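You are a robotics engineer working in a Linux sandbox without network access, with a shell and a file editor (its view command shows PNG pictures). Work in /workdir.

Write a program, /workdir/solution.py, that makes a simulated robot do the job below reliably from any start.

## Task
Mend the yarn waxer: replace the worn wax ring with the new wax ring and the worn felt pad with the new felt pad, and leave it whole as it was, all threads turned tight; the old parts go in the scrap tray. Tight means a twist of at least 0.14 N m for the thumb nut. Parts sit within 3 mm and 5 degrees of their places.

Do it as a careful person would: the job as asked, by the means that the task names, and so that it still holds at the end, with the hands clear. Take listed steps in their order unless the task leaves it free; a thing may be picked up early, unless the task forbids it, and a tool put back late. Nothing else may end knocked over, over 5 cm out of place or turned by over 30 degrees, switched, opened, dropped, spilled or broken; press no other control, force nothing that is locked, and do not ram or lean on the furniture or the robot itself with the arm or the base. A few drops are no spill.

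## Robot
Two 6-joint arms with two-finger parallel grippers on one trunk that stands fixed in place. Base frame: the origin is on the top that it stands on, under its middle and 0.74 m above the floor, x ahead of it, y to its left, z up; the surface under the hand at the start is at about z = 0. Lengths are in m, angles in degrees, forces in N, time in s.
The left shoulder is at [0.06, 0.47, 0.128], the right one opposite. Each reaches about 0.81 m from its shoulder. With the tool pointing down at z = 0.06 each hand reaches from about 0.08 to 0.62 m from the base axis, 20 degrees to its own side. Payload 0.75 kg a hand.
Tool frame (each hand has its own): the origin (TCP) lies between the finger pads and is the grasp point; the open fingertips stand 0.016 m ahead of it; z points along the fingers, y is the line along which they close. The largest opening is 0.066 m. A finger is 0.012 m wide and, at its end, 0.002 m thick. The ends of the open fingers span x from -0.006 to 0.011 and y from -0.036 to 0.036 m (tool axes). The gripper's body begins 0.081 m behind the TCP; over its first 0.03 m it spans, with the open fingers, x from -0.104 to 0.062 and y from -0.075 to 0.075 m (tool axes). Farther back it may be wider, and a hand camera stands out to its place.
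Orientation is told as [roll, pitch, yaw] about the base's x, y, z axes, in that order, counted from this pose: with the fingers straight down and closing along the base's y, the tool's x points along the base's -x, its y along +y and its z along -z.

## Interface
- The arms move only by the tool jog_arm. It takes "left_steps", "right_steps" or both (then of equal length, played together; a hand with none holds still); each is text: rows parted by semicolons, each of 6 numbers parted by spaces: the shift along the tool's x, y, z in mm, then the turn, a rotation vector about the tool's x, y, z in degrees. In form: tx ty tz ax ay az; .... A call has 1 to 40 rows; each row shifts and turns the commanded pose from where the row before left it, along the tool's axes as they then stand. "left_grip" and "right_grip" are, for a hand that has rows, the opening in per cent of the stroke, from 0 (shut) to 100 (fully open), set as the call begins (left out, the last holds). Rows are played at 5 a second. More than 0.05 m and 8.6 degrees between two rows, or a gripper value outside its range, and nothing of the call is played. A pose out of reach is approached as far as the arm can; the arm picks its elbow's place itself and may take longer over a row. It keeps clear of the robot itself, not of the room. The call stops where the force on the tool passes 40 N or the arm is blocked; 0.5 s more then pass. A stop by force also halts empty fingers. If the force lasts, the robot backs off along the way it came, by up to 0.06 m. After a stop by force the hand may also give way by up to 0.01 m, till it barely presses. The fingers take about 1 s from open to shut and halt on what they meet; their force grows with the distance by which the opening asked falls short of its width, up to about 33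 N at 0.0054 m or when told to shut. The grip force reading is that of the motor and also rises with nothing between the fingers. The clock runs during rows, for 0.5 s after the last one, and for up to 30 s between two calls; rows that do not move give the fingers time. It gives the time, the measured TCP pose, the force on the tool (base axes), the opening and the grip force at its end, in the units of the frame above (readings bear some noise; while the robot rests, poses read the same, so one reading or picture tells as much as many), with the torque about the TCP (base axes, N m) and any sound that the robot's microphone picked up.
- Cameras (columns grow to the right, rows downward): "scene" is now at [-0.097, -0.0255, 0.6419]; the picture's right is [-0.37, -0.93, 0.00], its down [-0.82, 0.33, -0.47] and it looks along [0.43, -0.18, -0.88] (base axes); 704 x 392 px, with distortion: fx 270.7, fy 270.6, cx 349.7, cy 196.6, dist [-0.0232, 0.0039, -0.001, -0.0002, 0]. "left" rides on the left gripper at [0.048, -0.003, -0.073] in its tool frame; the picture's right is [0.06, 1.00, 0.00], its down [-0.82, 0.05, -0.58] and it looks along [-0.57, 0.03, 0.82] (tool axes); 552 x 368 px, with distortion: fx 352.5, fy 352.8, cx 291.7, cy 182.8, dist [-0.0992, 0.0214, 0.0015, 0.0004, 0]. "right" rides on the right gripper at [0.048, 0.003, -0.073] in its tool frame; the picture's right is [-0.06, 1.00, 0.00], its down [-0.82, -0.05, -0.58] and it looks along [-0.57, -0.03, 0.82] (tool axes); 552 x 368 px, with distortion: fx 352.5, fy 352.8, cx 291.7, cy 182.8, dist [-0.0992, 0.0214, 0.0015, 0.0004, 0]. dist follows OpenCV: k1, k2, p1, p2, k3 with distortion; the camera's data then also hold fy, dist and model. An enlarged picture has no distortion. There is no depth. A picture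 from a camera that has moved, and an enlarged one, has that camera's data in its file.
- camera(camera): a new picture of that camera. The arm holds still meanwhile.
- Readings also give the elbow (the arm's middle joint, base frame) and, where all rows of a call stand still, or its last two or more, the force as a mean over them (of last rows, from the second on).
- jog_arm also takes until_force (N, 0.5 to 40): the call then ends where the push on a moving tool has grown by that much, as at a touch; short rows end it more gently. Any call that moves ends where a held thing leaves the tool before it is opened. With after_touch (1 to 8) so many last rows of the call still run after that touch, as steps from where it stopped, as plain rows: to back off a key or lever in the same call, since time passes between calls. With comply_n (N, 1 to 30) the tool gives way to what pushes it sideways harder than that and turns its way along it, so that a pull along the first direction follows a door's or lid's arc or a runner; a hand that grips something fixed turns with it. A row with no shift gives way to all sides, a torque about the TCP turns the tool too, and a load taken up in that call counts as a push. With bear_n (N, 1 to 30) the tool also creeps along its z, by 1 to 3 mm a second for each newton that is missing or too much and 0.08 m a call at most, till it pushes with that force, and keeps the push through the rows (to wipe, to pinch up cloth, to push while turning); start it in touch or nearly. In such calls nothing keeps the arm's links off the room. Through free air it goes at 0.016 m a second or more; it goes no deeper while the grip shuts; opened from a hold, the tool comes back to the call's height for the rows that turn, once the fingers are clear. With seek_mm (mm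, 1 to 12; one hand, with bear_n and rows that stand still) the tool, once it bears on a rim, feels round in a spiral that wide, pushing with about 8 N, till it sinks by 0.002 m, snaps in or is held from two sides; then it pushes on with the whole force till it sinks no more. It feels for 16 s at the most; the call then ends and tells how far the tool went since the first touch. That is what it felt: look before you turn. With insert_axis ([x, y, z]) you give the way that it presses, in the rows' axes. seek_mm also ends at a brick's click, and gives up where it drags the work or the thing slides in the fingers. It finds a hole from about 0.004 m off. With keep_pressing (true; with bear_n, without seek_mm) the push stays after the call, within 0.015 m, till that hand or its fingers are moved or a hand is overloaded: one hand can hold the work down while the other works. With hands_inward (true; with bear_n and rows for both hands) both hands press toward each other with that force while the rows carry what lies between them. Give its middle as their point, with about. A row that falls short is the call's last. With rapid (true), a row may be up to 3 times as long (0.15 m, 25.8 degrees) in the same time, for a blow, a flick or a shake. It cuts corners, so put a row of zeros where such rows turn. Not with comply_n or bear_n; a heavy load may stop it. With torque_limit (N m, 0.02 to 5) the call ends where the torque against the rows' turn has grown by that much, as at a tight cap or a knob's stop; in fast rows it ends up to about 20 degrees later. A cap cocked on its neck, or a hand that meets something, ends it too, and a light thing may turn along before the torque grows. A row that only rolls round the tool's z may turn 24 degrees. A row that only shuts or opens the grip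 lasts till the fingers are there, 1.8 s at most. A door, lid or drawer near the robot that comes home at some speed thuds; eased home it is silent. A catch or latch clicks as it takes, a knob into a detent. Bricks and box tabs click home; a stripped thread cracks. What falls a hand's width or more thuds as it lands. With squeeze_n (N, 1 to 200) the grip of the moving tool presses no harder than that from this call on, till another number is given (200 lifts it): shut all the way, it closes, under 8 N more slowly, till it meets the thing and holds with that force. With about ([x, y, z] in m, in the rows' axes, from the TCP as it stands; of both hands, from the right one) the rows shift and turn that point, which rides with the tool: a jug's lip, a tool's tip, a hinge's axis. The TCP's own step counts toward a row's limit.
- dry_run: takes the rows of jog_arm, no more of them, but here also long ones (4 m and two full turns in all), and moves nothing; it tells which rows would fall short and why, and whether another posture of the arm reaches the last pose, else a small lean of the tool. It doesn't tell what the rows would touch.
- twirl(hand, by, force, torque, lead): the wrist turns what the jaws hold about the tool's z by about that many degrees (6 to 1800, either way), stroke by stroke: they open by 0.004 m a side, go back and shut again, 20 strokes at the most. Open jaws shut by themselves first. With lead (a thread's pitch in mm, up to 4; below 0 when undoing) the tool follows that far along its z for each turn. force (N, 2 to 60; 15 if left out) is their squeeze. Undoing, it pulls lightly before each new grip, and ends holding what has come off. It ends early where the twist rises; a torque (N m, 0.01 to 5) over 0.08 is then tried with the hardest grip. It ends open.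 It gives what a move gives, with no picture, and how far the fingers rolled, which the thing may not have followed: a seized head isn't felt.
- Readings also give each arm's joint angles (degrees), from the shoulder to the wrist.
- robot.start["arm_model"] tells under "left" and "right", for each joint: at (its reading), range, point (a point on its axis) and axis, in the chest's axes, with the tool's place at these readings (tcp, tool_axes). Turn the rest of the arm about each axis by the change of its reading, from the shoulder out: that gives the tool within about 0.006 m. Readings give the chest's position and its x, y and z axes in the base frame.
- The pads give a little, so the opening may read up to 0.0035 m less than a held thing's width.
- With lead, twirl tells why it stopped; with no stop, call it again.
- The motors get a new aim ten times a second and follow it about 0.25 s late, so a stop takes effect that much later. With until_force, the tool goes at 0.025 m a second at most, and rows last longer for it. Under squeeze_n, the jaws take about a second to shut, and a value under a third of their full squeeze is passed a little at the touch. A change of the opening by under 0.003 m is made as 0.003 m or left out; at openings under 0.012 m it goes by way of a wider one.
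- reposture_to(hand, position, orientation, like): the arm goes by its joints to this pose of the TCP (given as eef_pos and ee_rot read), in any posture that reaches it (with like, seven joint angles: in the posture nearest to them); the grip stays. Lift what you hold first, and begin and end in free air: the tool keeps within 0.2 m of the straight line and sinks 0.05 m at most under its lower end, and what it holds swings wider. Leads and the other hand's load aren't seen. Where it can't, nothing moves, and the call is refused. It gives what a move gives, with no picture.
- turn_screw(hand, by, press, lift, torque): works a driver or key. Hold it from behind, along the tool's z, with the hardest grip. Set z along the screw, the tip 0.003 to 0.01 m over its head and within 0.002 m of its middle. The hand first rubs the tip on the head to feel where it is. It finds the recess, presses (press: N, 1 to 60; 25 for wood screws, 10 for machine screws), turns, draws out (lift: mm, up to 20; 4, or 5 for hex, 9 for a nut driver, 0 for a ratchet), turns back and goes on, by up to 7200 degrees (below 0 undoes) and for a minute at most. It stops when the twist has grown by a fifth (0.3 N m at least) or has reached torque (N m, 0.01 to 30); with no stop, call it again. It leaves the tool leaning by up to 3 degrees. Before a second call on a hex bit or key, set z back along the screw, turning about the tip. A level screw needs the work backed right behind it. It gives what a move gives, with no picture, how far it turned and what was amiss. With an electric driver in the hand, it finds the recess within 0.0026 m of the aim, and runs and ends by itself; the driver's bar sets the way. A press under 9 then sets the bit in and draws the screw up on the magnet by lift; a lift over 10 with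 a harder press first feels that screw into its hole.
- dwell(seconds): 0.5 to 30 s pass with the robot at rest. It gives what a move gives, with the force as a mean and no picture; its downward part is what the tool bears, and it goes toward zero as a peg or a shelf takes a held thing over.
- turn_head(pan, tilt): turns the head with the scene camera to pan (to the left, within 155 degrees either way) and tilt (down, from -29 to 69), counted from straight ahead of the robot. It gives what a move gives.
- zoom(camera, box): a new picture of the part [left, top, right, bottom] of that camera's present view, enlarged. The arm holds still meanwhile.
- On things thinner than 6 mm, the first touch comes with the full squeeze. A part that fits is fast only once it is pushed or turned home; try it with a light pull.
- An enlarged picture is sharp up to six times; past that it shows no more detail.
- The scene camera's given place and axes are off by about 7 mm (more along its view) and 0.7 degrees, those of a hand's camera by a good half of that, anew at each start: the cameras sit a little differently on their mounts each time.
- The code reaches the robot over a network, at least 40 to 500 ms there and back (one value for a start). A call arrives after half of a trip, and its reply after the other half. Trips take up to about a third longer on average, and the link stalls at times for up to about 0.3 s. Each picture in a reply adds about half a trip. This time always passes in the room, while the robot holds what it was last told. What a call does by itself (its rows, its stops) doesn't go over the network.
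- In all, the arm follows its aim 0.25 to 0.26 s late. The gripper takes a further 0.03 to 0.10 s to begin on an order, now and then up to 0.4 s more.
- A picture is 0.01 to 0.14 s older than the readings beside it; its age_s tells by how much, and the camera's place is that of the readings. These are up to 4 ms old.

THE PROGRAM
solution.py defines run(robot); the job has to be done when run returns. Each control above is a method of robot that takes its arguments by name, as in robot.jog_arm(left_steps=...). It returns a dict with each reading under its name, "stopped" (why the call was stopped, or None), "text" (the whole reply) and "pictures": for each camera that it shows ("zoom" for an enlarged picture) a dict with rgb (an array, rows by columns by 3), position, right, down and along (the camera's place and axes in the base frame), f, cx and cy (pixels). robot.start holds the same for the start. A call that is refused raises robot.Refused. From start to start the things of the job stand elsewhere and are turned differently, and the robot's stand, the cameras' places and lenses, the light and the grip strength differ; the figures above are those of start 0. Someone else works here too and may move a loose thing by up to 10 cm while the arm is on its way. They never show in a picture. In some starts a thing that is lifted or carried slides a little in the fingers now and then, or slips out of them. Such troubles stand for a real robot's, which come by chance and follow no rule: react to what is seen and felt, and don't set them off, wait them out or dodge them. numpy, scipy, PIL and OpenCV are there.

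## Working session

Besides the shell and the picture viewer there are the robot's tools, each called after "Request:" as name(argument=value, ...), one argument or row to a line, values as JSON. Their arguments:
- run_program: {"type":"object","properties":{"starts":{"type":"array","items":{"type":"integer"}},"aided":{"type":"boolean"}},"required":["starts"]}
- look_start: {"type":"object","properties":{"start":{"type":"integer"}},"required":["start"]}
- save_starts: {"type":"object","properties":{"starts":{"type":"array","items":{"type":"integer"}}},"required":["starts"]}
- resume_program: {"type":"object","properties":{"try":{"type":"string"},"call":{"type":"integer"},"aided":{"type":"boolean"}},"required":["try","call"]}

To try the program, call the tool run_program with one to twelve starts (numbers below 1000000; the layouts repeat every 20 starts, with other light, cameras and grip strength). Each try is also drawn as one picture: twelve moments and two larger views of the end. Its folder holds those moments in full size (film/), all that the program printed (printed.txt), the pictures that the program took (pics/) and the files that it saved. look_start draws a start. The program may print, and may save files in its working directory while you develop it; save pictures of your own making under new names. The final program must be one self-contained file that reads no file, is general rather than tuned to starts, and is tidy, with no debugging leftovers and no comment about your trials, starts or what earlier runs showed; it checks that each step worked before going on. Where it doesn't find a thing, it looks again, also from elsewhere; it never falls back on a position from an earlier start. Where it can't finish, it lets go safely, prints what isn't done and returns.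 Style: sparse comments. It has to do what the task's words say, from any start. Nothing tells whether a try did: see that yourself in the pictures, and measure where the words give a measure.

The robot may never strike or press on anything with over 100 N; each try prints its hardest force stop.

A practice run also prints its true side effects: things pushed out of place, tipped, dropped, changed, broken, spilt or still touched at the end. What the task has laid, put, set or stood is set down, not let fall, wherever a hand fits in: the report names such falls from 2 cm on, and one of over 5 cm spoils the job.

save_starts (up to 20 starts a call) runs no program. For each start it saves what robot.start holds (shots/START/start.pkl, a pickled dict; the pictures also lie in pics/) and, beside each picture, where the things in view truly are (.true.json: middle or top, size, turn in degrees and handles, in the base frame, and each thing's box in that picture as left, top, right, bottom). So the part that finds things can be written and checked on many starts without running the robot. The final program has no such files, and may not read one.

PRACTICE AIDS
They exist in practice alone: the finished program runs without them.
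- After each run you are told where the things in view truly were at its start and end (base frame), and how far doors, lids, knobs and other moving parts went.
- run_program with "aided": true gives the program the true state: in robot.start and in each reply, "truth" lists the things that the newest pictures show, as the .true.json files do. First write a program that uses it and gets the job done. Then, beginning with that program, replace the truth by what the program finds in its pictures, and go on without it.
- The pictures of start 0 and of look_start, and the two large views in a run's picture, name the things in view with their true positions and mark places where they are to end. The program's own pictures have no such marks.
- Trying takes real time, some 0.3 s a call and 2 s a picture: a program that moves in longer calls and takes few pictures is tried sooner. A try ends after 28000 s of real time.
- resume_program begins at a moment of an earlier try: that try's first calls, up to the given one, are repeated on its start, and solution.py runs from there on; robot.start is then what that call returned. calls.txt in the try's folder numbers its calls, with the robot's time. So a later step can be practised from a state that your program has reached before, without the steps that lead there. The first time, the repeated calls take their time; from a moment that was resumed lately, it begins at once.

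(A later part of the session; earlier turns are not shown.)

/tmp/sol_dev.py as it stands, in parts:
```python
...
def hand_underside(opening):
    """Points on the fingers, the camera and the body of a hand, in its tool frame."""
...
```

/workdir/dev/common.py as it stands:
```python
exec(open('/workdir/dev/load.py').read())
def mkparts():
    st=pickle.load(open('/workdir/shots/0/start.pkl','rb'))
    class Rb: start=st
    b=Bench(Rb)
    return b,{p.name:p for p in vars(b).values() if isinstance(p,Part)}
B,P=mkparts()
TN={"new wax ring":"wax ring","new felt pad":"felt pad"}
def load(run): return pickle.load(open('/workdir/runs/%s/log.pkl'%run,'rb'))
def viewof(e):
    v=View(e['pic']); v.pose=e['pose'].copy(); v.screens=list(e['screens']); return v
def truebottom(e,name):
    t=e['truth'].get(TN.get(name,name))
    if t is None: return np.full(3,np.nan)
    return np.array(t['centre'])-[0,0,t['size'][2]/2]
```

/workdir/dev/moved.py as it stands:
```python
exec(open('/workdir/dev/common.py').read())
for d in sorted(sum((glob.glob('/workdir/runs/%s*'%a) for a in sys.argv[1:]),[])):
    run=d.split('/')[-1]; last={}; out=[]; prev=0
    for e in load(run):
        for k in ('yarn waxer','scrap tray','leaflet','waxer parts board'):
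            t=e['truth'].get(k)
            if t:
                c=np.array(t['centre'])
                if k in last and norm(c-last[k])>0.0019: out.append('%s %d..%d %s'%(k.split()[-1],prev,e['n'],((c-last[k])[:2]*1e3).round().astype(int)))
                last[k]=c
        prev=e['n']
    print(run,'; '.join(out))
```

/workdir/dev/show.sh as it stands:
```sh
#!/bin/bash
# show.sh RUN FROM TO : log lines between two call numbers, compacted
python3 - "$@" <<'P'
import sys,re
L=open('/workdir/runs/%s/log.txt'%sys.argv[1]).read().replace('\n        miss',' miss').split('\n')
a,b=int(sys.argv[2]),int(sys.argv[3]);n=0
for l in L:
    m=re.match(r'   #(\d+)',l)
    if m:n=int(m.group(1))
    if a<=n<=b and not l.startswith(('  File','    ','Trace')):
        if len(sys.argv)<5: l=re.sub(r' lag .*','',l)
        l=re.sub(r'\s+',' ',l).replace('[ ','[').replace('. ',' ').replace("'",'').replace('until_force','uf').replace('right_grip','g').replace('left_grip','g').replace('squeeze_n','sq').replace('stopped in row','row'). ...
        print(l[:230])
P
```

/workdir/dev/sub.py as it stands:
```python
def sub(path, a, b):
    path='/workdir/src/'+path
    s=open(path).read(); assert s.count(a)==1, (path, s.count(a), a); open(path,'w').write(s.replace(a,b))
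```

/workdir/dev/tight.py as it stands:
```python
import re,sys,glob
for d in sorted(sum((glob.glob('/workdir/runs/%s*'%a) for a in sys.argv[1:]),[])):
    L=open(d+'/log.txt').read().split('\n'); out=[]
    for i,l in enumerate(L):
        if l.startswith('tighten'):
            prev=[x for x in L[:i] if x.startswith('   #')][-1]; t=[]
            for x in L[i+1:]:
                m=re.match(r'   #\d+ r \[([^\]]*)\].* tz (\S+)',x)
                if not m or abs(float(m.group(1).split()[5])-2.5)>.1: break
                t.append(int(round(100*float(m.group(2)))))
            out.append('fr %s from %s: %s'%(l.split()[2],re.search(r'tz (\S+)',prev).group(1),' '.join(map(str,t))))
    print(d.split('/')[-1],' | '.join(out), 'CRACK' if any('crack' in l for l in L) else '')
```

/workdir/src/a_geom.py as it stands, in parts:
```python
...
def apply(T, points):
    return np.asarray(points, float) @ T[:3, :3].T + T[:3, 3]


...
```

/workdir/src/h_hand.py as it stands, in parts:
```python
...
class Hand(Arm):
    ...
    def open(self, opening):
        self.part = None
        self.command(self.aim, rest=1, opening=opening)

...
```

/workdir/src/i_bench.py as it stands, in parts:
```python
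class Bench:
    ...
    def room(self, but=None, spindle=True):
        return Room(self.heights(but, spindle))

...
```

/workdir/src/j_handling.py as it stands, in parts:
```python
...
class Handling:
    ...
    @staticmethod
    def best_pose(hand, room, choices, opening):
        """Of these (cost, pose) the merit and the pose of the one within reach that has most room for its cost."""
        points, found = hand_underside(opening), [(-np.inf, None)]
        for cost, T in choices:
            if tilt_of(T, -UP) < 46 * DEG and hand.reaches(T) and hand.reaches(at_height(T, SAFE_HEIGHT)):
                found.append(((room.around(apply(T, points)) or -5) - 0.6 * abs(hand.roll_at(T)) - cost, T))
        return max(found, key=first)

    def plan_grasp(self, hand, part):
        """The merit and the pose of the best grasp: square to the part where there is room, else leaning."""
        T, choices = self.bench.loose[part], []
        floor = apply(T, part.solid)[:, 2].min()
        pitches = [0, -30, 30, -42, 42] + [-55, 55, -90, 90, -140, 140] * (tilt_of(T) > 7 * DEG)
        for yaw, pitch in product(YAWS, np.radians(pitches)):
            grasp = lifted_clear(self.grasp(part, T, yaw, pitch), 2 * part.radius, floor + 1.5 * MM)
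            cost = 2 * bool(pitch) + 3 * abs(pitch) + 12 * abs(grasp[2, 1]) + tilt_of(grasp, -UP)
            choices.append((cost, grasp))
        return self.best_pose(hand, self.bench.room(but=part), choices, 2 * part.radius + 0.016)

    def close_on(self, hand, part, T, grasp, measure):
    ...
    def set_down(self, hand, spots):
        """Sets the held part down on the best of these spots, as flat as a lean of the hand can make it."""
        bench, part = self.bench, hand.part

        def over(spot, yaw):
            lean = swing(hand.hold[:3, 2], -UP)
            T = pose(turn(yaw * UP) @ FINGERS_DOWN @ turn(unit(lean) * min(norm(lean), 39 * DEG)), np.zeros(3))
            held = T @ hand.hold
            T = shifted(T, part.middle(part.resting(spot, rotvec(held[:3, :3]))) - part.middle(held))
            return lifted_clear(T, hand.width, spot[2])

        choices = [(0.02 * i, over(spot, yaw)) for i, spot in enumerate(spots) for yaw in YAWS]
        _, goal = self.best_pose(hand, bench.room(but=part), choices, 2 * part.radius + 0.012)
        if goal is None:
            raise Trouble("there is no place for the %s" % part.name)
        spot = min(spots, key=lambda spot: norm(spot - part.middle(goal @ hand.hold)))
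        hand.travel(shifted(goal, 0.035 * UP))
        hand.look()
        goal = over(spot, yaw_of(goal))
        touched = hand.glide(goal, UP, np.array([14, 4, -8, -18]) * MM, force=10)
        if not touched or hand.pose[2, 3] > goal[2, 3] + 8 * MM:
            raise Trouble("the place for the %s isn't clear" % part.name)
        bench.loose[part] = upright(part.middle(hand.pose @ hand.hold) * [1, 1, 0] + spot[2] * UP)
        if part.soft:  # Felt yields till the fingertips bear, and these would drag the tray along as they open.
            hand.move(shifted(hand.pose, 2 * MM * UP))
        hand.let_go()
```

Request:
run_program(
  starts=[26,27,28,29,30,31,32,33,34,35,36,37],
  aided=true,
)

```text
start 26: the program ran to its end; ended at 869 s after 489 calls; force stops 0; side effects: none; picture: runs/044_start26/film.png
truly, at the start (base frame, m): yarn waxer middle [0.14, -0.02, 0.054], turned -77.0 degrees; porcelain disc middle [0.14, -0.02, 0.039], turned -77.0 degrees; wax ring middle [0.188, 0.223, 0.02], turned -39.0 degrees; porcelain disc middle [0.14, -0.02, 0.064], turned -77.0 degrees; felt pad middle [0.289, 0.212, 0.017], turned 121.0 degrees; brass weight middle [0.14, -0.02, 0.086], turned -77.0 degrees; thumb nut middle [0.14, -0.02, 0.105], turned -77.0 degrees; scrap tray top [0.209, -0.273, 0.004], turned -108.0 degrees; leaflet middle [0.497, -0.079, 0.133], turned -84.0 degrees; waxer parts board middle [0.217, 0.26, 0.006], turned -73.0 degrees; scrap tray middle [0.209, -0.273, 0.011], turned -108.0 degrees
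truly, at the end (base frame, m): yarn waxer middle [0.139, -0.023, 0.054], turned -77.0 degrees; porcelain disc middle [0.139, -0.024, 0.039], turned -78.0 degrees; porcelain disc middle [0.138, -0.023, 0.064], turned -78.0 degrees; felt pad middle [0.139, -0.023, 0.073], turned 77.0 degrees; brass weight middle [0.139, -0.023, 0.086], turned -77.0 degrees; thumb nut middle [0.139, -0.023, 0.105], turned 0.0 degrees; worn wax ring middle [0.197, -0.296, 0.012], turned -114.0 degrees; worn felt pad middle [0.211, -0.256, 0.009], turned -97.0 degrees; scrap tray top [0.21, -0.272, 0.004], turned -108.0 degrees; scrap tray middle [0.21, -0.272, 0.011], turned -108.0 degrees; waxer parts board middle [0.217, 0.26, 0.006], turned -73.0 degrees; leaflet middle [0.497, -0.079, 0.133], turned -84.0 degrees

start 27: the program ran to its end; ended at 838 s after 494 calls; force stops 0; side effects: none; picture: runs/044_start27/film.png
truly, at the start (base frame, m): yarn waxer middle [0.206, -0.152, 0.054], turned -141.0 degrees; porcelain disc middle [0.206, -0.152, 0.039], turned -141.0 degrees; wax ring middle [0.146, 0.056, 0.02], turned -46.0 degrees; porcelain disc middle [0.206, -0.152, 0.064], turned -141.0 degrees; felt pad middle [0.212, 0.154, 0.017], turned -108.0 degrees; brass weight middle [0.206, -0.152, 0.086], turned -141.0 degrees; thumb nut middle [0.206, -0.152, 0.105], turned -141.0 degrees; scrap tray top [0.236, -0.427, 0.004], turned -93.0 degrees; scrap tray middle [0.236, -0.427, 0.011], turned -93.0 degrees; leaflet middle [0.494, -0.116, 0.133], turned -95.0 degrees; waxer parts board middle [0.242, 0.123, 0.006], turned -94.0 degrees
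truly, at the end (base frame, m): yarn waxer middle [0.206, -0.152, 0.054], turned -141.0 degrees; porcelain disc middle [0.206, -0.152, 0.039], turned -140.0 degrees; wax ring middle [0.206, -0.152, 0.052], turned -57.0 degrees; porcelain disc middle [0.206, -0.152, 0.064], turned -139.0 degrees; felt pad middle [0.206, -0.152, 0.073], turned -35.0 degrees; brass weight middle [0.206, -0.152, 0.086], turned -125.0 degrees; thumb nut middle [0.206, -0.152, 0.105], turned 160.0 degrees; worn wax ring middle [0.248, -0.401, 0.016], turned 156.0 degrees; worn felt pad middle [0.212, -0.404, 0.009], turned -171.0 degrees; scrap tray top [0.237, -0.427, 0.004], turned -93.0 degrees; scrap tray middle [0.237, -0.427, 0.011], turned -93.0 degrees; leaflet middle [0.494, -0.116, 0.133], turned -95.0 degrees; waxer parts board middle [0.242, 0.123, 0.006], turned -94.0 degrees

start 28: the program ran to its end; ended at 816 s after 560 calls; force stops 0; side effects: none; picture: runs/044_start28/film.png
truly, at the start (base frame, m): yarn waxer middle [0.235, -0.049, 0.054], turned -72.0 degrees; porcelain disc middle [0.235, -0.049, 0.039], turned -72.0 degrees; wax ring middle [0.322, 0.202, 0.02], turned 91.0 degrees; porcelain disc middle [0.235, -0.049, 0.064], turned -72.0 degrees; felt pad middle [0.376, 0.202, 0.017], turned -30.0 degrees; brass weight middle [0.235, -0.049, 0.086], turned -72.0 degrees; thumb nut middle [0.235, -0.049, 0.105], turned -72.0 degrees; worn felt pad middle [0.235, -0.049, 0.073], turned -72.0 degrees; scrap tray top [0.361, -0.349, 0.004], turned -95.0 degrees; waxer parts board middle [0.337, 0.203, 0.006], turned -91.0 degrees; scrap tray middle [0.361, -0.349, 0.011], turned -95.0 degrees; leaflet middle [0.588, -0.028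, 0.133], turned -88.0 degrees
truly, at the end (base frame, m): yarn waxer middle [0.235, -0.05, 0.054], turned -72.0 degrees; porcelain disc middle [0.235, -0.049, 0.039], turned -72.0 degrees; porcelain disc middle [0.235, -0.05, 0.064], turned -69.0 degrees; felt pad middle [0.235, -0.05, 0.073], turned 0.0 degrees; brass weight middle [0.235, -0.049, 0.086], turned -88.0 degrees; thumb nut middle [0.235, -0.05, 0.105], turned -60.0 degrees; worn wax ring middle [0.384, -0.342, 0.012], turned -120.0 degrees; worn felt pad middle [0.356, -0.377, 0.009], turned -94.0 degrees; scrap tray top [0.362, -0.349, 0.004], turned -95.0 degrees; scrap tray middle [0.362, -0.349, 0.011], turned -95.0 degrees; waxer parts board middle [0.337, 0.203, 0.006], turned -91.0 degrees
Trouble: the new felt pad isn't where it was

start 29: the program ran to its end; ended at 1010 s after 564 calls; force stops 0; side effects: none; picture: runs/044_start29/film.png
truly, at the start (base frame, m): yarn waxer middle [0.345, -0.089, 0.054], turned -81.0 degrees; porcelain disc middle [0.345, -0.089, 0.039], turned -81.0 degrees; wax ring middle [0.207, 0.18, 0.02], turned -176.0 degrees; porcelain disc middle [0.345, -0.089, 0.064], turned -81.0 degrees; felt pad middle [0.315, 0.181, 0.017], turned 137.0 degrees; brass weight middle [0.345, -0.089, 0.086], turned -81.0 degrees; thumb nut middle [0.345, -0.089, 0.105], turned -81.0 degrees; worn wax ring middle [0.345, -0.089, 0.052], turned -81.0 degrees; worn felt pad middle [0.345, -0.089, 0.073], turned -81.0 degrees; scrap tray top [0.263, -0.302, 0.004], turned -84.0 degrees; waxer parts board middle [0.279, 0.212, 0.006], turned -97.0 degrees; leaflet middle [0.551, -0.144, 0.133], turned -92.0 degrees; scrap tray middle [0.263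, -0.302, 0.011], turned -84.0 degrees
truly, at the end (base frame, m): yarn waxer middle [0.345, -0.089, 0.054], turned -81.0 degrees; porcelain disc middle [0.345, -0.089, 0.039], turned -81.0 degrees; porcelain disc middle [0.345, -0.09, 0.064], turned -82.0 degrees; felt pad middle [0.345, -0.089, 0.073], turned 75.0 degrees; brass weight middle [0.345, -0.089, 0.086], turned -81.0 degrees; thumb nut middle [0.345, -0.089, 0.105], turned 176.0 degrees; worn wax ring middle [0.266, -0.328, 0.012], turned -44.0 degrees; worn felt pad middle [0.275, -0.293, 0.009], turned -88.0 degrees; scrap tray top [0.263, -0.302, 0.004], turned -84.0 degrees; scrap tray middle [0.263, -0.302, 0.011], turned -84.0 degrees; waxer parts board middle [0.279, 0.212, 0.006], turned -97.0 degrees; leaflet middle [0.551, -0.144, 0.133], turned -92.0 degrees

start 30: the program ran to its end; ended at 849 s after 526 calls; force stops 0; side effects: none; picture: runs/044_start30/film.png
truly, at the start (base frame, m): yarn waxer middle [0.197, -0.051, 0.054], turned -41.0 degrees; porcelain disc middle [0.197, -0.051, 0.039], turned -41.0 degrees; wax ring middle [0.228, 0.192, 0.02], turned 177.0 degrees; porcelain disc middle [0.197, -0.051, 0.064], turned -41.0 degrees; felt pad middle [0.406, 0.189, 0.017], turned 130.0 degrees; brass weight middle [0.197, -0.051, 0.086], turned -41.0 degrees; thumb nut middle [0.197, -0.051, 0.105], turned -41.0 degrees; scrap tray top [0.346, -0.301, 0.004], turned -70.0 degrees; scrap tray middle [0.346, -0.301, 0.011], turned -70.0 degrees; waxer parts board middle [0.332, 0.267, 0.006], turned -91.0 degrees; leaflet middle [0.595, 0.088, 0.133], turned -93.0 degrees
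truly, at the end (base frame, m): yarn waxer middle [0.197, -0.052, 0.054], turned -41.0 degrees; porcelain disc middle [0.197, -0.052, 0.039], turned -41.0 degrees; wax ring middle [0.197, -0.052, 0.052], turned 147.0 degrees; porcelain disc middle [0.197, -0.052, 0.064], turned -39.0 degrees; felt pad middle [0.197, -0.051, 0.073], turned 48.0 degrees; brass weight middle [0.197, -0.052, 0.086], turned -41.0 degrees; thumb nut middle [0.197, -0.052, 0.105], turned -105.0 degrees; worn wax ring middle [0.352, -0.327, 0.012], turned -142.0 degrees; worn felt pad middle [0.332, -0.282, 0.009], turned -38.0 degrees; scrap tray top [0.346, -0.301, 0.004], turned -70.0 degrees; scrap tray middle [0.346, -0.301, 0.011], turned -70.0 degrees; waxer parts board middle [0.332, 0.267, 0.006], turned -91.0 degrees

start 31: the program ran to its end; ended at 838 s after 549 calls; force stops 0; side effects: none; picture: runs/044_start31/film.png
truly, at the start (base frame, m): yarn waxer middle [0.337, -0.121, 0.054], turned -79.0 degrees; porcelain disc middle [0.337, -0.121, 0.039], turned -79.0 degrees; wax ring middle [0.293, 0.199, 0.02], turned -111.0 degrees; porcelain disc middle [0.337, -0.121, 0.064], turned -79.0 degrees; felt pad middle [0.379, 0.242, 0.017], turned 165.0 degrees; brass weight middle [0.337, -0.121, 0.086], turned -79.0 degrees; thumb nut middle [0.337, -0.121, 0.105], turned -79.0 degrees; worn wax ring middle [0.337, -0.121, 0.052], turned -79.0 degrees; worn felt pad middle [0.337, -0.121, 0.073], turned -79.0 degrees; scrap tray top [0.309, -0.368, 0.004], turned -86.0 degrees; waxer parts board middle [0.333, 0.202, 0.006], turned -76.0 degrees; leaflet middle [0.556, -0.193, 0.133], turned -81.0 degrees; scrap tray middle [0.309, -0.368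, 0.011], turned -86.0 degrees
truly, at the end (base frame, m): yarn waxer middle [0.337, -0.121, 0.054], turned -79.0 degrees; porcelain disc middle [0.337, -0.121, 0.039], turned -79.0 degrees; wax ring middle [0.337, -0.121, 0.052], turned -178.0 degrees; porcelain disc middle [0.337, -0.121, 0.064], turned -82.0 degrees; felt pad middle [0.337, -0.121, 0.073], turned 122.0 degrees; brass weight middle [0.337, -0.121, 0.086], turned -79.0 degrees; thumb nut middle [0.337, -0.121, 0.105], turned -10.0 degrees; worn wax ring middle [0.276, -0.381, 0.012], turned -119.0 degrees; worn felt pad middle [0.321, -0.363, 0.009], turned -116.0 degrees; scrap tray top [0.309, -0.368, 0.004], turned -86.0 degrees; scrap tray middle [0.309, -0.368, 0.011], turned -86.0 degrees; waxer parts board middle [0.333, 0.202, 0.006], turned -76.0 degrees; leaflet middle [0.556, -0.193, 0.133], turned -81.0 degrees
Trouble: the new felt pad isn't where it was

start 32: the program ran to its end; ended at 805 s after 536 calls; force stops 0; side effects: none; picture: runs/044_start32/film.png
truly, at the start (base frame, m): yarn waxer middle [0.253, -0.028, 0.054], turned -103.0 degrees; porcelain disc middle [0.253, -0.028, 0.039], turned -103.0 degrees; wax ring middle [0.347, 0.214, 0.02], turned 107.0 degrees; porcelain disc middle [0.253, -0.028, 0.064], turned -103.0 degrees; felt pad middle [0.229, 0.268, 0.013], turned -104.0 degrees; brass weight middle [0.253, -0.028, 0.086], turned -103.0 degrees; thumb nut middle [0.253, -0.028, 0.105], turned -103.0 degrees; worn felt pad middle [0.253, -0.028, 0.073], turned -103.0 degrees; scrap tray top [0.303, -0.27, 0.004], turned -107.0 degrees; waxer parts board middle [0.345, 0.255, 0.006], turned -90.0 degrees; scrap tray middle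 [0.303, -0.27, 0.011], turned -107.0 degrees; leaflet middle [0.585, 0.035, 0.133], turned -85.0 degrees
truly, at the end (base frame, m): yarn waxer middle [0.253, -0.028, 0.054], turned -103.0 degrees; porcelain disc middle [0.253, -0.028, 0.039], turned -102.0 degrees; wax ring middle [0.253, -0.028, 0.052], turned 85.0 degrees; porcelain disc middle [0.253, -0.028, 0.064], turned -98.0 degrees; felt pad middle [0.253, -0.028, 0.073], turned -178.0 degrees; brass weight middle [0.253, -0.028, 0.086], turned -90.0 degrees; thumb nut middle [0.253, -0.028, 0.105], turned -64.0 degrees; worn wax ring middle [0.292, -0.295, 0.012], turned -121.0 degrees; worn felt pad middle [0.307, -0.249, 0.009], turned -110.0 degrees; scrap tray top [0.304, -0.27, 0.004], turned -107.0 degrees; scrap tray middle [0.304, -0.27, 0.011], turned -107.0 degrees; waxer parts board middle [0.345, 0.255, 0.006], turned -90.0 degrees

start 33: the program ran to its end; ended at 899 s after 607 calls; force stops 0; side effects: none; picture: runs/044_start33/film.png
truly, at the start (base frame, m): yarn waxer middle [0.349, -0.011, 0.054], turned -97.0 degrees; porcelain disc middle [0.349, -0.011, 0.039], turned -97.0 degrees; wax ring middle [0.229, 0.171, 0.017], turned 132.0 degrees; porcelain disc middle [0.349, -0.011, 0.064], turned -97.0 degrees; felt pad middle [0.245, 0.281, 0.017], turned -46.0 degrees; brass weight middle [0.349, -0.011, 0.086], turned -97.0 degrees; thumb nut middle [0.349, -0.011, 0.105], turned -97.0 degrees; worn wax ring middle [0.349, -0.011, 0.052], turned -97.0 degrees; worn felt pad middle [0.349, -0.011, 0.073], turned -97.0 degrees; scrap tray top [0.315, -0.289, 0.004], turned -97.0 degrees; waxer parts board middle [0.345, 0.255, 0.006], turned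 -90.0 degrees; scrap tray middle [0.315, -0.289, 0.011], turned -97.0 degrees; leaflet middle [0.557, -0.103, 0.133], turned -81.0 degrees
truly, at the end (base frame, m): yarn waxer middle [0.349, -0.011, 0.054], turned -97.0 degrees; porcelain disc middle [0.349, -0.011, 0.039], turned -101.0 degrees; wax ring middle [0.349, -0.011, 0.052], turned -139.0 degrees; porcelain disc middle [0.35, -0.011, 0.064], turned -105.0 degrees; felt pad middle [0.349, -0.011, 0.073], turned -103.0 degrees; brass weight middle [0.35, -0.011, 0.086], turned -100.0 degrees; thumb nut middle [0.349, -0.011, 0.105], turned -50.0 degrees; worn wax ring middle [0.313, -0.314, 0.012], turned -114.0 degrees; worn felt pad middle [0.334, -0.284, 0.009], turned -127.0 degrees; scrap tray top [0.315, -0.289, 0.004], turned -97.0 degrees; scrap tray middle [0.315, -0.289, 0.011], turned -97.0 degrees; waxer parts board middle [0.345, 0.255, 0.006], turned -90.0 degrees
Trouble: the fingers met something beside the brass weight
Trouble: the new felt pad doesn't go on the spindle
Trouble: the new felt pad doesn't go on the spindle

start 34: the program ran to its end; ended at 816 s after 525 calls; force stops 0; side effects: none; picture: runs/044_start34/film.png
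truly, at the start (base frame, m): yarn waxer middle [0.177, -0.093, 0.054], turned -60.0 degrees; porcelain disc middle [0.177, -0.093, 0.039], turned -60.0 degrees; wax ring middle [0.171, 0.152, 0.02], turned -25.0 degrees; porcelain disc middle [0.177, -0.093, 0.064], turned -60.0 degrees; felt pad middle [0.252, 0.131, 0.017], turned -95.0 degrees; brass weight middle [0.177, -0.093, 0.086], turned -60.0 degrees; thumb nut middle [0.177, -0.093, 0.105], turned -60.0 degrees; scrap tray top [0.253, -0.38, 0.004], turned -92.0 degrees; leaflet middle [0.501, -0.112, 0.133], turned -88.0 degrees; scrap tray middle [0.253, -0.38, 0.011], turned -92.0 degrees; waxer parts board middle [0.23, 0.17, 0.006], turned -101.0 degrees
truly, at the end (base frame, m): yarn waxer middle [0.177, -0.093, 0.054], turned -60.0 degrees; porcelain disc middle [0.176, -0.093, 0.039], turned -61.0 degrees; porcelain disc middle [0.176, -0.092, 0.064], turned -61.0 degrees; felt pad middle [0.177, -0.092, 0.073], turned -83.0 degrees; brass weight middle [0.177, -0.092, 0.086], turned -58.0 degrees; thumb nut middle [0.177, -0.093, 0.105], turned -119.0 degrees; worn wax ring middle [0.248, -0.354, 0.012], turned 150.0 degrees; worn felt pad middle [0.264, -0.39, 0.009], turned -131.0 degrees; scrap tray top [0.253, -0.38, 0.004], turned -92.0 degrees; scrap tray middle [0.253, -0.38, 0.011], turned -92.0 degrees; waxer parts board middle [0.23, 0.17, 0.006], turned -101.0 degrees; leaflet middle [0.501, -0.112, 0.133], turned -88.0 degrees

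start 35: the program ran to its end; ended at 937 s after 562 calls; force stops 0; side effects: none; picture: runs/044_start35/film.png
truly, at the start (base frame, m): yarn waxer middle [0.186, -0.174, 0.054], turned -129.0 degrees; porcelain disc middle [0.186, -0.174, 0.039], turned -129.0 degrees; wax ring middle [0.185, 0.125, 0.02], turned 125.0 degrees; porcelain disc middle [0.186, -0.174, 0.064], turned -129.0 degrees; felt pad middle [0.242, 0.077, 0.017], turned 105.0 degrees; brass weight middle [0.186, -0.174, 0.086], turned -129.0 degrees; thumb nut middle [0.186, -0.174, 0.105], turned -129.0 degrees; scrap tray top [0.234, -0.452, 0.004], turned -80.0 degrees; scrap tray middle [0.234, -0.452, 0.011], turned -80.0 degrees; leaflet middle [0.501, -0.214, 0.133], turned -87.0 degrees
truly, at the end (base frame, m): yarn waxer middle [0.186, -0.174, 0.054], turned -129.0 degrees; porcelain disc middle [0.186, -0.174, 0.039], turned -129.0 degrees; porcelain disc middle [0.186, -0.174, 0.064], turned -158.0 degrees; felt pad middle [0.186, -0.174, 0.073], turned 62.0 degrees; brass weight middle [0.186, -0.174, 0.086], turned -135.0 degrees; thumb nut middle [0.186, -0.174, 0.105], turned 169.0 degrees; worn wax ring middle [0.236, -0.476, 0.012], turned 134.0 degrees; worn felt pad middle [0.226, -0.428, 0.009], turned 158.0 degrees; scrap tray top [0.234, -0.452, 0.004], turned -80.0 degrees; scrap tray middle [0.234, -0.452, 0.011], turned -80.0 degrees; leaflet middle [0.501, -0.214, 0.133], turned -87.0 degrees; waxer parts board middle [0.225, 0.107, 0.006], turned -97.0 degrees
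Trouble: the porcelain disc slipped out of the fingers

start 36: the program ran to its end; ended at 883 s after 541 calls; force stops 0; side effects: none; picture: runs/044_start36/film.png
truly, at the start (base frame, m): yarn waxer middle [0.152, -0.166, 0.054], turned -49.0 degrees; porcelain disc middle [0.152, -0.166, 0.039], turned -49.0 degrees; wax ring middle [0.198, 0.061, 0.02], turned -143.0 degrees; porcelain disc middle [0.152, -0.166, 0.064], turned -49.0 degrees; felt pad middle [0.218, 0.138, 0.017], turned 62.0 degrees; brass weight middle [0.152, -0.166, 0.086], turned -49.0 degrees; thumb nut middle [0.152, -0.166, 0.105], turned -49.0 degrees; scrap tray top [0.274, -0.406, 0.004], turned -75.0 degrees; scrap tray middle [0.274, -0.406, 0.011], turned -75.0 degrees; leaflet middle [0.481, -0.124, 0.133], turned -92.0 degrees; waxer parts board middle [0.245, 0.105, 0.006], turned -90.0 degrees
truly, at the end (base frame, m): yarn waxer middle [0.152, -0.166, 0.054], turned -49.0 degrees; porcelain disc middle [0.152, -0.166, 0.039], turned -48.0 degrees; porcelain disc middle [0.152, -0.166, 0.064], turned -52.0 degrees; felt pad middle [0.152, -0.166, 0.073], turned 97.0 degrees; brass weight middle [0.152, -0.166, 0.086], turned -42.0 degrees; thumb nut middle [0.152, -0.166, 0.105], turned -91.0 degrees; worn wax ring middle [0.281, -0.43, 0.012], turned 178.0 degrees; worn felt pad middle [0.262, -0.386, 0.009], turned -40.0 degrees; scrap tray top [0.274, -0.405, 0.004], turned -75.0 degrees; scrap tray middle [0.274, -0.405, 0.011], turned -75.0 degrees; leaflet middle [0.481, -0.124, 0.133], turned -92.0 degrees; waxer parts board middle [0.245, 0.105, 0.006], turned -90.0 degrees
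Trouble: the brass weight isn't where it was

start 37: the program ran to its end; ended at 835 s after 531 calls; force stops 0; side effects: none; picture: runs/044_start37/film.png
truly, at the start (base frame, m): yarn waxer middle [0.183, -0.05, 0.054], turned -112.0 degrees; porcelain disc middle [0.183, -0.05, 0.039], turned -112.0 degrees; wax ring middle [0.279, 0.25, 0.02], turned 47.0 degrees; porcelain disc middle [0.183, -0.05, 0.064], turned -112.0 degrees; felt pad middle [0.234, 0.184, 0.017], turned -154.0 degrees; brass weight middle [0.183, -0.05, 0.086], turned -112.0 degrees; thumb nut middle [0.183, -0.05, 0.105], turned -112.0 degrees; worn felt pad middle [0.183, -0.05, 0.073], turned -112.0 degrees; scrap tray top [0.278, -0.347, 0.004], turned -76.0 degrees; waxer parts board middle [0.297, 0.227, 0.006], turned -93.0 degrees; leaflet middle [0.546, -0.078, 0.133], turned -84.0 degrees; scrap tray middle [0.278, -0.347, 0.011], turned -76.0 degrees
truly, at the end (base frame, m): yarn waxer middle [0.182, -0.051, 0.054], turned -113.0 degrees; porcelain disc middle [0.183, -0.051, 0.039], turned -116.0 degrees; wax ring middle [0.182, -0.051, 0.052], turned 86.0 degrees; porcelain disc middle [0.182, -0.051, 0.064], turned -90.0 degrees; felt pad middle [0.182, -0.051, 0.073], turned -72.0 degrees; brass weight middle [0.182, -0.051, 0.086], turned -129.0 degrees; thumb nut middle [0.182, -0.051, 0.105], turned -22.0 degrees; worn wax ring middle [0.268, -0.31, 0.012], turned -84.0 degrees; worn felt pad middle [0.299, -0.352, 0.009], turned -163.0 degrees; scrap tray top [0.278, -0.347, 0.004], turned -76.0 degrees; scrap tray middle [0.278, -0.347, 0.011], turned -76.0 degrees; waxer parts board middle [0.297, 0.227, 0.006], turned -93.0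 degrees
```

```bash
cd /workdir && python3 dev/moved.py 044; python3 dev/tight.py 044; grep -n "scrap\|set_down" runs/044_start27/log.txt | head -30
```

```text
044_start26 waxer 20..99 [-1 -2]
044_start27 
044_start28 
044_start29 
044_start30 
044_start31 
044_start32 
044_start33 
044_start34 
044_start35 
044_start36 
044_start37 
044_start26 fr 0.04 from 0.19: 18 18 19 25 31 
044_start27 fr 0.03 from -0.22: 15 26 25 26 
044_start28 fr 0.02 from -0.24: 12 28 27 
044_start29 fr 0.03 from -0.17: 10 17 27 21 30 
044_start30 fr 0.04 from -0.17: 17 22 20 23 27 26 
044_start31 fr 0.04 from -0.20: 16 22 25 28 27 
044_start32 fr 0.04 from -0.21: 6 26 32 
044_start33 fr 0.04 from -0.16: 8 18 22 22 23 22 29 28 
044_start34 fr 0.04 from -0.18: 13 23 28 27 
044_start35 fr 0.05 from -0.22: 9 26 24 27 23 35 
044_start36 fr 0.03 from -0.10: 17 18 27 25 
044_start37 fr 0.05 from -0.17: 18 21 24 25 25 28 22 33 
156:set_down right  (after #88)
213:set_down right  (after #113)
272:set_down right  (after #139)
294:scrap worn felt pad (after #150)
332:set_down right  (after #165)
356:scrap worn felt pad (after #177)
366:scrap worn wax ring (after #180)
420:set_down right  (after #202)
442:scrap worn wax ring (after #213)
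633:set_down left  (after #290)
1016:scrap worn felt pad (after #487)
1026:scrap worn wax ring (after #490)
```

View /workdir/runs/044_start27/film.png

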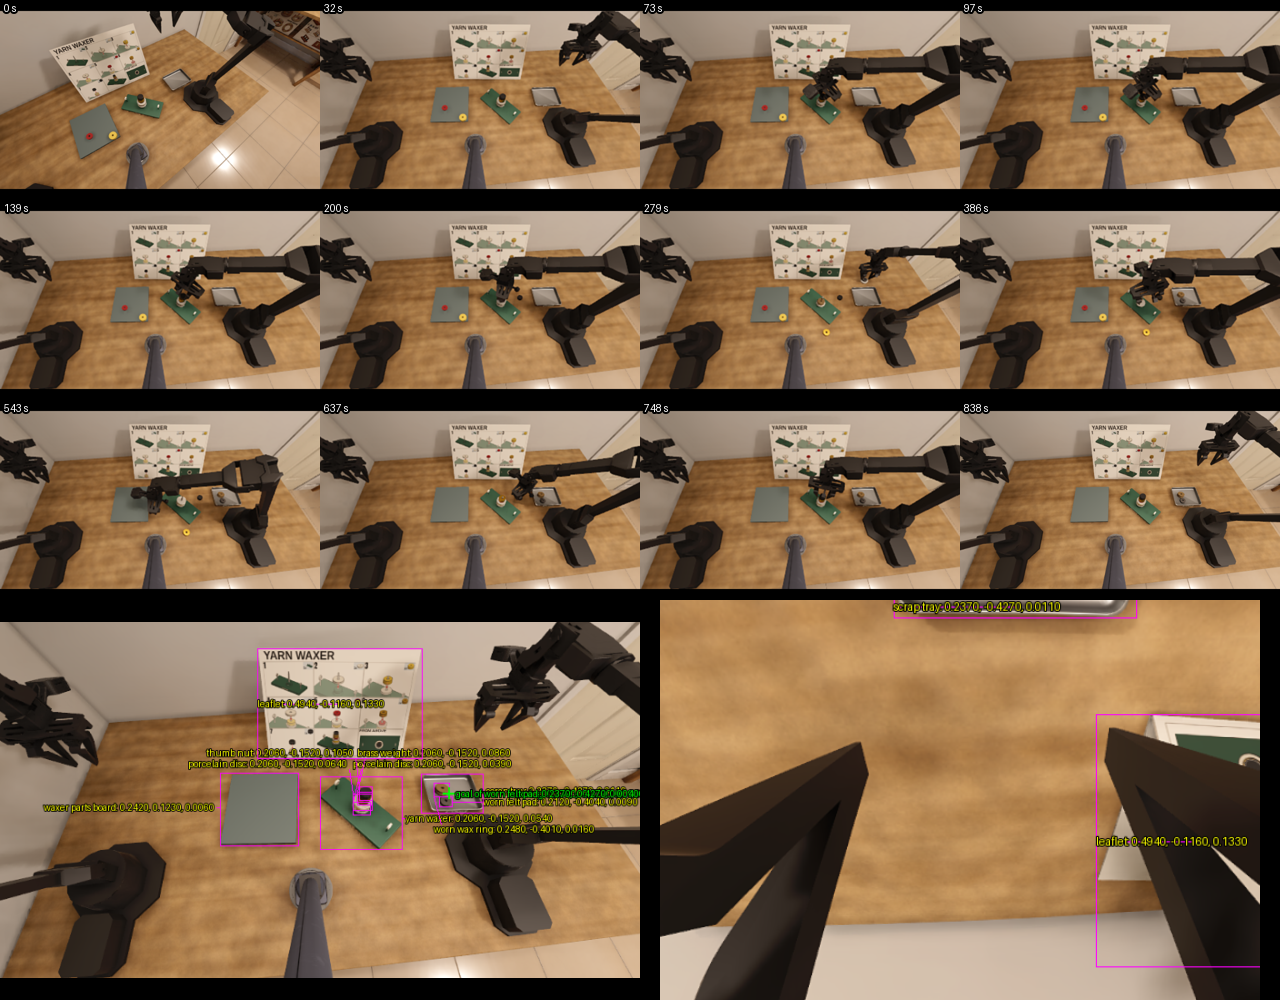

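```bash
cd /workdir && dev/show.sh 044_start27 163 180 | cut -c1-190; echo ...; dev/show.sh 044_start27 200 216 | cut -c1-190; dev/show.sh 044_start27 487 494 | cut -c1-190
```

```text
 #163 r [101.7 40.8 1.2 1.1 3.7 37 ] p [271.2 -398 160.2] F [4.9 0.7 1 ] tz 0.02 w 27.6/2.7 miss [-0.8 -1.7 2.2]
 #164 r [107.7 -15.9 2.7 1.5 1.5 25.8] p [186.1 -329.5 161.9] F [1.6 3.1 1.6] tz 0.01 w 27.6/3.0 miss [2.6 2.3 1.3]
 #165 camera {camera: right}
 find[165] measure_hold worn felt pad 15 score 0.96 at [187.5 -340.3 139.4] moved [0.1 -0.7 -1.1] tilt 5 -true [-4.6 -4 -3.1]
 find[165] measure_hold worn felt pad 1 score 0.93 at [187.4 -340.2 139.6] moved [0.1 -0.6 -0.9] tilt 5 -true [-4.7 -3.9 -2.9]
 tray[165] True [227.5 -430 ] -true [-8.5 -3 ]
set_down right (after #165)
 #166 r [-32.5 -12.2 0.1 -0.7 -0.2 -46.9] p [201.6 -358.8 160 ] F [2.9 2.8 1.3] tz 0.05 w 27.6/3.2 miss [1.3 1 1.1]
 #167 r [-15.8 -32.7 0.8 1.6 4 -45.8] p [216.9 -393 154.5] F [-2.4 -0.1 -2.2] tz 0.01 w 27.6/3.0 miss [0.2 -1.6 -1.6]
 #168 r [-1.6 -3.8 98.4 0.2 -0.3 0.9] {uf: 20} p [218.5 -391.1 59.7] F [1.6 -0.3 2.3] tz 0.03 w 27.6/3.3 miss [0.7 1.4 -0.1]
 #169 camera {camera: right}
 find[169] measure_hold worn felt pad 15 score 0.85 at [214.8 -402.8 37.3] moved [0.4 0.2 -0.8] tilt 2 -true [-4.3 -4 -4.2]
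 find[169] measure_hold worn felt pad 1 score 0.83 at [214.7 -402.9 37.5] moved [0.3 0.1 -0.5] tilt 1 -true [-4.3 -4 -4 ]
 #170 r [1.3 -3.2 19.5 0.9 0.8 0.1] {uf: 10} p [216.8 -392.8 41.2] F [0.2 0.1 2.6] tz -0.02 w 27.6/2.3 miss [-1 0 2.1]
 #171 r [-1.2 -1.9 11.9 -0.1 0.3 0.8] {uf: 10} p [220.2 -393.5 29.5] F [0.2 0.2 2.8] tz 0.02 w 27.6/2.4 miss [2.1 -0.4 0.5]
 #172 r [1.2 0.7 12.4 0.1 -0 0.1] {uf: 10} p [218.9 -395 20.4] F [2 0.6 2.6] tz 0.02 w 27.6/2.8 STOP touch miss [0.6 -1.6 3.4]
 #173 r [-1.5 0.1 -4.6 0 -0.6 -0 ] p [216.3 -395.2 22.9] F [1.1 0.4 -3 ] tz 0.03 w 27.6/2.6 miss [-2.5 -0.3 0.6]
 #174 r [4 1.1 2.2 -0.1 1.1 0.3] p [215.3 -395.7 23.3] F [1.4 1.3 -0.6] tz 0.00 w 27.6/2.5 
 #175 r [0 0 0 0 0 0.] {g: 66.11} p [213.9 -396.3 23.6] F [-0.1 0.7 -0.2] tz -0.04 w 43.5/0.1 
 #176 r [-3.1 1.4 -23.7 -0.1 -0.6 -0.3] p [213.8 -394.7 42.8] F [-0.3 -0.3 -3.9] tz -0.01 w 43.5/0.1 miss [-1.5 0.1 -0.7]
 #177 r [7.5 7.9 -113.3 -0.6 -0.1 -1.3] p [211.7 -392.6 156.2] F [1.5 -0.2 -3 ] tz 0.04 w 43.5/0.1 miss [-0.7 0.7 0.3]
scrap worn felt pad (after #177)
look_into_tray (after #177)
 #178 r [12.7 32.5 3.6 -1.7 -4.8 45.2] p [196 -361.6 158.5] F [3 2.2 2.5] tz -0.03 w 43.5/0.1 miss [2 -0.3 -0.2]
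 #179 r [33.5 18.9 -0.5 0.8 1.2 45.9] {g: 100.0} p [177.6 -328.7 159.1] F [-0.7 -2.8 -1.9] tz 0.03 w 65.5/0.1 miss [1.2 1.6 -1.5]
 #180 camera {camera: right}
 tray[180] True [227.5 -430 ] -true [-9.5 -3 ]
 find[180] identify worn felt pad 3 score 1.10 at [207.2 -404.9 5.3] moved [-6.9 1.2 1.3] tilt 1 -true [-7.8 -1.9 0.8]
 find[180] identify worn felt pad 66 score 1.12 at [207.2 -404.2 5.9] moved [-6.9 0.3 -1.4] tilt 4 -true [-8 -1.5 1.4]
scrap worn wax ring (after #180)
fetch worn wax ring (after #180)
take_hold right worn wax ring (after #180)
look_at_waxer right (after #180)
...
 #200 r [68.2 -64.1 -3.3 0.9 0.4 60.6] p [186.7 -236.3 160.9] F [2.1 3.2 0.1] tz -0.01 w 37.0/14.0 miss [-1.1 1 2.1]
 #201 r [-26.4 -84.6 -5 -0.1 -0.8 65.8] p [173.4 -331 162 ] F [1.5 3 1 ] tz 0.02 w 37.0/14.3 miss [-2.8 -0.8 1.1]
 #202 camera {camera: right}
 find[202] measure_hold worn wax ring 15 score 1.01 at [174.2 -339.1 141.7] moved [0 -0.3 -0 ] tilt 4 -true [-5 -2.6 -0.3]
 find[202] measure_hold worn wax ring 1 score 0.89 at [174.2 -339 141.7] moved [0 -0.2 -0.1] tilt 3 -true [-5 -2.6 -0.3]
 tray[202] True [227.5 -430 ] -true [-9.5 -3 ]
set_down right (after #202)
 #203 r [-50.1 13.1 -0.4 -0.5 -0.4 -31.2] p [213 -361.8 156.3] F [-3 -1.6 -2.2] tz -0.01 w 37.0/13.9 miss [1.4 -0.4 -2.8]
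 #204 r [-44.1 -20.3 -3.7 -0.3 3.5 -30.8] p [251.6 -394.5 156 ] F [-3.5 0.3 -2.8] tz -0.03 w 37.0/14.4 miss [0.4 -0.9 -0.9]
 #205 r [-3.3 -8.8 101.9 0.9 -0 1.2] {uf: 20} p [252.7 -394.9 61.2] F [0.6 0.5 2.1] tz 0.06 w 37.0/14.0 miss [0.3 0.1 3.1]
 #206 camera {camera: right}
 find[206] measure_hold worn wax ring 15 score 1.03 at [243.4 -405 40.9] moved [0 0.2 -0.3] tilt 2 -true [-6.6 -5.3 -1.1]
 find[206] measure_hold worn wax ring 1 score 1.02 at [243.4 -405.1 41 ] moved [-0 0.1 -0.3] tilt 1 -true [-6.6 -5.3 -1 ]
 #207 r [-1.2 -3.2 23.1 1.9 -0.2 0 ] {uf: 10} p [252.6 -394.7 36.8] F [0.8 -0.9 3.3] tz 0.00 w 37.0/13.8 miss [0.3 0.5 -0.2]
 #208 r [-0.6 -1.8 9.7 -0.2 0.2 0.7] {uf: 10} p [253.1 -395.3 27.4] F [1.9 2.4 6.3] tz 0.08 w 37.3/14.2 miss [0.6 0.2 0.5]
 #209 r [-0.2 -1.2 12.5 -0 0.2 0.4] {uf: 10} p [250.9 -396.1 23.7] F [0.8 0.4 -3.6] tz -0.07 w 37.0/13.5 STOP touch miss [-1.6 -0.6 8.8]
 #210 r [0 0 0 0 0 0.] p [250.9 -396.1 23.9] F [-0.3 0.5 -3.1] tz -0.03 w 37.0/14.0 
 #211 r [0 0 0 0 0 0.] {g: 75.64} p [251.2 -396 24.1] F [-1 -0.1 -2.3] tz 0.03 w 49.9/0.0 
 #212 r [-2.8 2.7 -24 -0.4 -0.7 -0.3] p [254.5 -394.3 44.8] F [-0.1 0.7 -4.6] tz 0.00 w 49.9/0.1 miss [2 1 0.6]
 #213 r [8.4 7.8 -111.3 -0.7 0.3 -1.4] p [252.5 -394.9 155.2] F [0.3 0.5 -3.9] tz 0.00 w 49.9/0.1 miss [-0.8 -2.2 -1.5]
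scrap worn wax ring (after #213)
look_into_tray (after #213)
 #214 r [44.2 20.8 4.6 -0.4 -3.3 31.1] p [215.2 -361.7 160.8] F [2.8 1.9 1.8] tz 0.01 w 49.9/0.1 miss [0.9 0.5 2.7]
 #215 r [50.3 -1.8 1.8 1 1.3 30.7] {g: 100.0} p [175.5 -328.9 159.3] F [1.6 2.3 0.4] tz 0.01 w 66.0/0.1 miss [-0.7 1.3 -1.5]
 #216 camera {camera: right}
 tray[216] True [227.5 -430 ] -true [-9.5 -3 ]
 find[216] identify worn wax ring 3 score 0.72 at [243.7 -408.2 0.7] moved [2 -2.1 -3.3] tilt 0 -true [-4.2 -7.3 -7.3]
 find[216] identify worn wax ring 66 score 1.04 at [239.3 -404.7 7.2] moved [-2.4 -1.3 -0.9] tilt 11 -true [-7.2 -3.9 -0.9]
install new wax ring (after #216)
fetch new wax ring (after #216)
pick right new wax ring (after #216)
 #487 camera {camera: right}
 waxer[487] True share 0.94 [205.6 -156.9 -0.2] tilt 0.07 -true [-0.4 -4.9]
 find[487] find_on_spindle thumb nut 4 score 0.87 at [205.2 -157.2 96.1] moved [-0.3 -0.2 0.3] tilt 1 -true [-0.8 -5.3 0.6]
scrap worn felt pad (after #487)
look_into_tray (after #487)
 #488 r [31.9 -47 -3.3 0.4 -0.5 61.9] p [176 -270.2 164.9] F [2.3 4.7 1 ] tz -0.02 w 65.8/0.1 miss [2.7 1.1 4.1]
 #489 r [-25.9 -50.4 0.9 0.2 -0.3 65.2] {g: 100.0} p [177.3 -329.2 159.6] F [2.4 3.5 1.3] tz -0.04 w 65.8/0.0 miss [0.6 1.3 -1.3]
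 #490 camera {camera: right}
 tray[490] True [227.5 -430 ] -true [-9.5 -3 ]
 find[490] identify worn felt pad 3 score 1.02 at [204.4 -406.2 5.4] moved [-2.8 -1.3 1.4] tilt 1 -true [-7.6 -2.3 0.9]
 find[490] identify worn felt pad 66 score 1.08 at [204.5 -405.8 5.8] moved [-2.7 -2.4 -1.5] tilt 4 -true [-7.7 -2 1.3]
scrap worn wax ring (after #490)
look_into_tray (after #490)
 #491 r [-1.4 0.8 -3.6 -0.3 -0.1 -0.1] {g: 100.0} p [177.7 -331.8 160.2] F [0.9 1.8 -0.6] tz -0.06 w 65.8/0.1 miss [0.9 -1.3 -0.7]
 #492 camera {camera: right}
 tray[492] True [227.5 -430 ] -true [-9.5 -3 ]
 find[492] identify worn wax ring 3 score 0.70 at [243 -408.5 1.3] moved [2.2 -3.6 -2.7] tilt 0 -true [-4.9 -7.5 -6.7]
 find[492] identify worn wax ring 66 score 1.03 at [238.7 -404.8 8 ] moved [-2.1 -2.6 -0.2] tilt 10 -true [-7.9 -4.1 -0.2]
finish (after #492)
 #493 r [-86.6 16.2 -27.6 -0.4 -0.3 -27.3] p [247.4 -394.1 182.7] F [-3.4 -0.6 -2.6] tz -0.01 w 65.8/0.0 miss [5 0.5 -3.2]
 #494 r [-74.6 -34.4 -33 -0.7 -2.3 -35.3] p [305.9 -451.6 213.6] F [-3.2 0.3 -3.2] tz 0.03 w 65.8/0.1 miss [0.2 7.8 1.3]
real 582 cpu 41
```

```bash
cd /workdir && python3 - <<'E'
exec(open('/workdir/dev/sub.py').read())
sub('j_handling.py','''    def best_pose(hand, room, choices, opening):
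        """Of these (cost, pose) the merit and the pose of the one within reach that has most room for its cost."""
        points, found = hand_underside(opening), [(-np.inf, None)]
''','''    def best_pose(hand, room, choices, points):
        """The merit and the pose of the best (cost, pose) within reach, by the room that these tool points have."""
        found = [(-np.inf, None)]
''')
sub('j_handling.py','''        return self.best_pose(hand, self.bench.room(but=part), choices, 2 * part.radius + 0.016)
''','''        return self.best_pose(hand, self.bench.room(but=part), choices, hand_underside(2 * part.radius + 0.016))
''')
sub('j_handling.py','''        _, goal = self.best_pose(hand, bench.room(but=part), choices, 2 * part.radius + 0.012)
''','''        points = np.vstack([hand_underside(2 * part.radius + 0.012), apply(hand.hold, part.solid)])
        _, goal = self.best_pose(hand, bench.room(but=part), choices, points)
''')
E
grep -n "TROUBLE" runs/044_start33/log.txt; grep -n "TROUBLE" runs/044_start3[56]/log.txt
```

```text
261:TROUBLE the fingers met something beside the brass weight (after #139)
872:TROUBLE the new felt pad doesn't go on the spindle (after #399)
903:TROUBLE the new felt pad doesn't go on the spindle (after #409)
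runs/044_start35/log.txt:620:TROUBLE the porcelain disc slipped out of the fingers (after #288)
runs/044_start36/log.txt:803:TROUBLE the brass weight isn't where it was (after #366)
```

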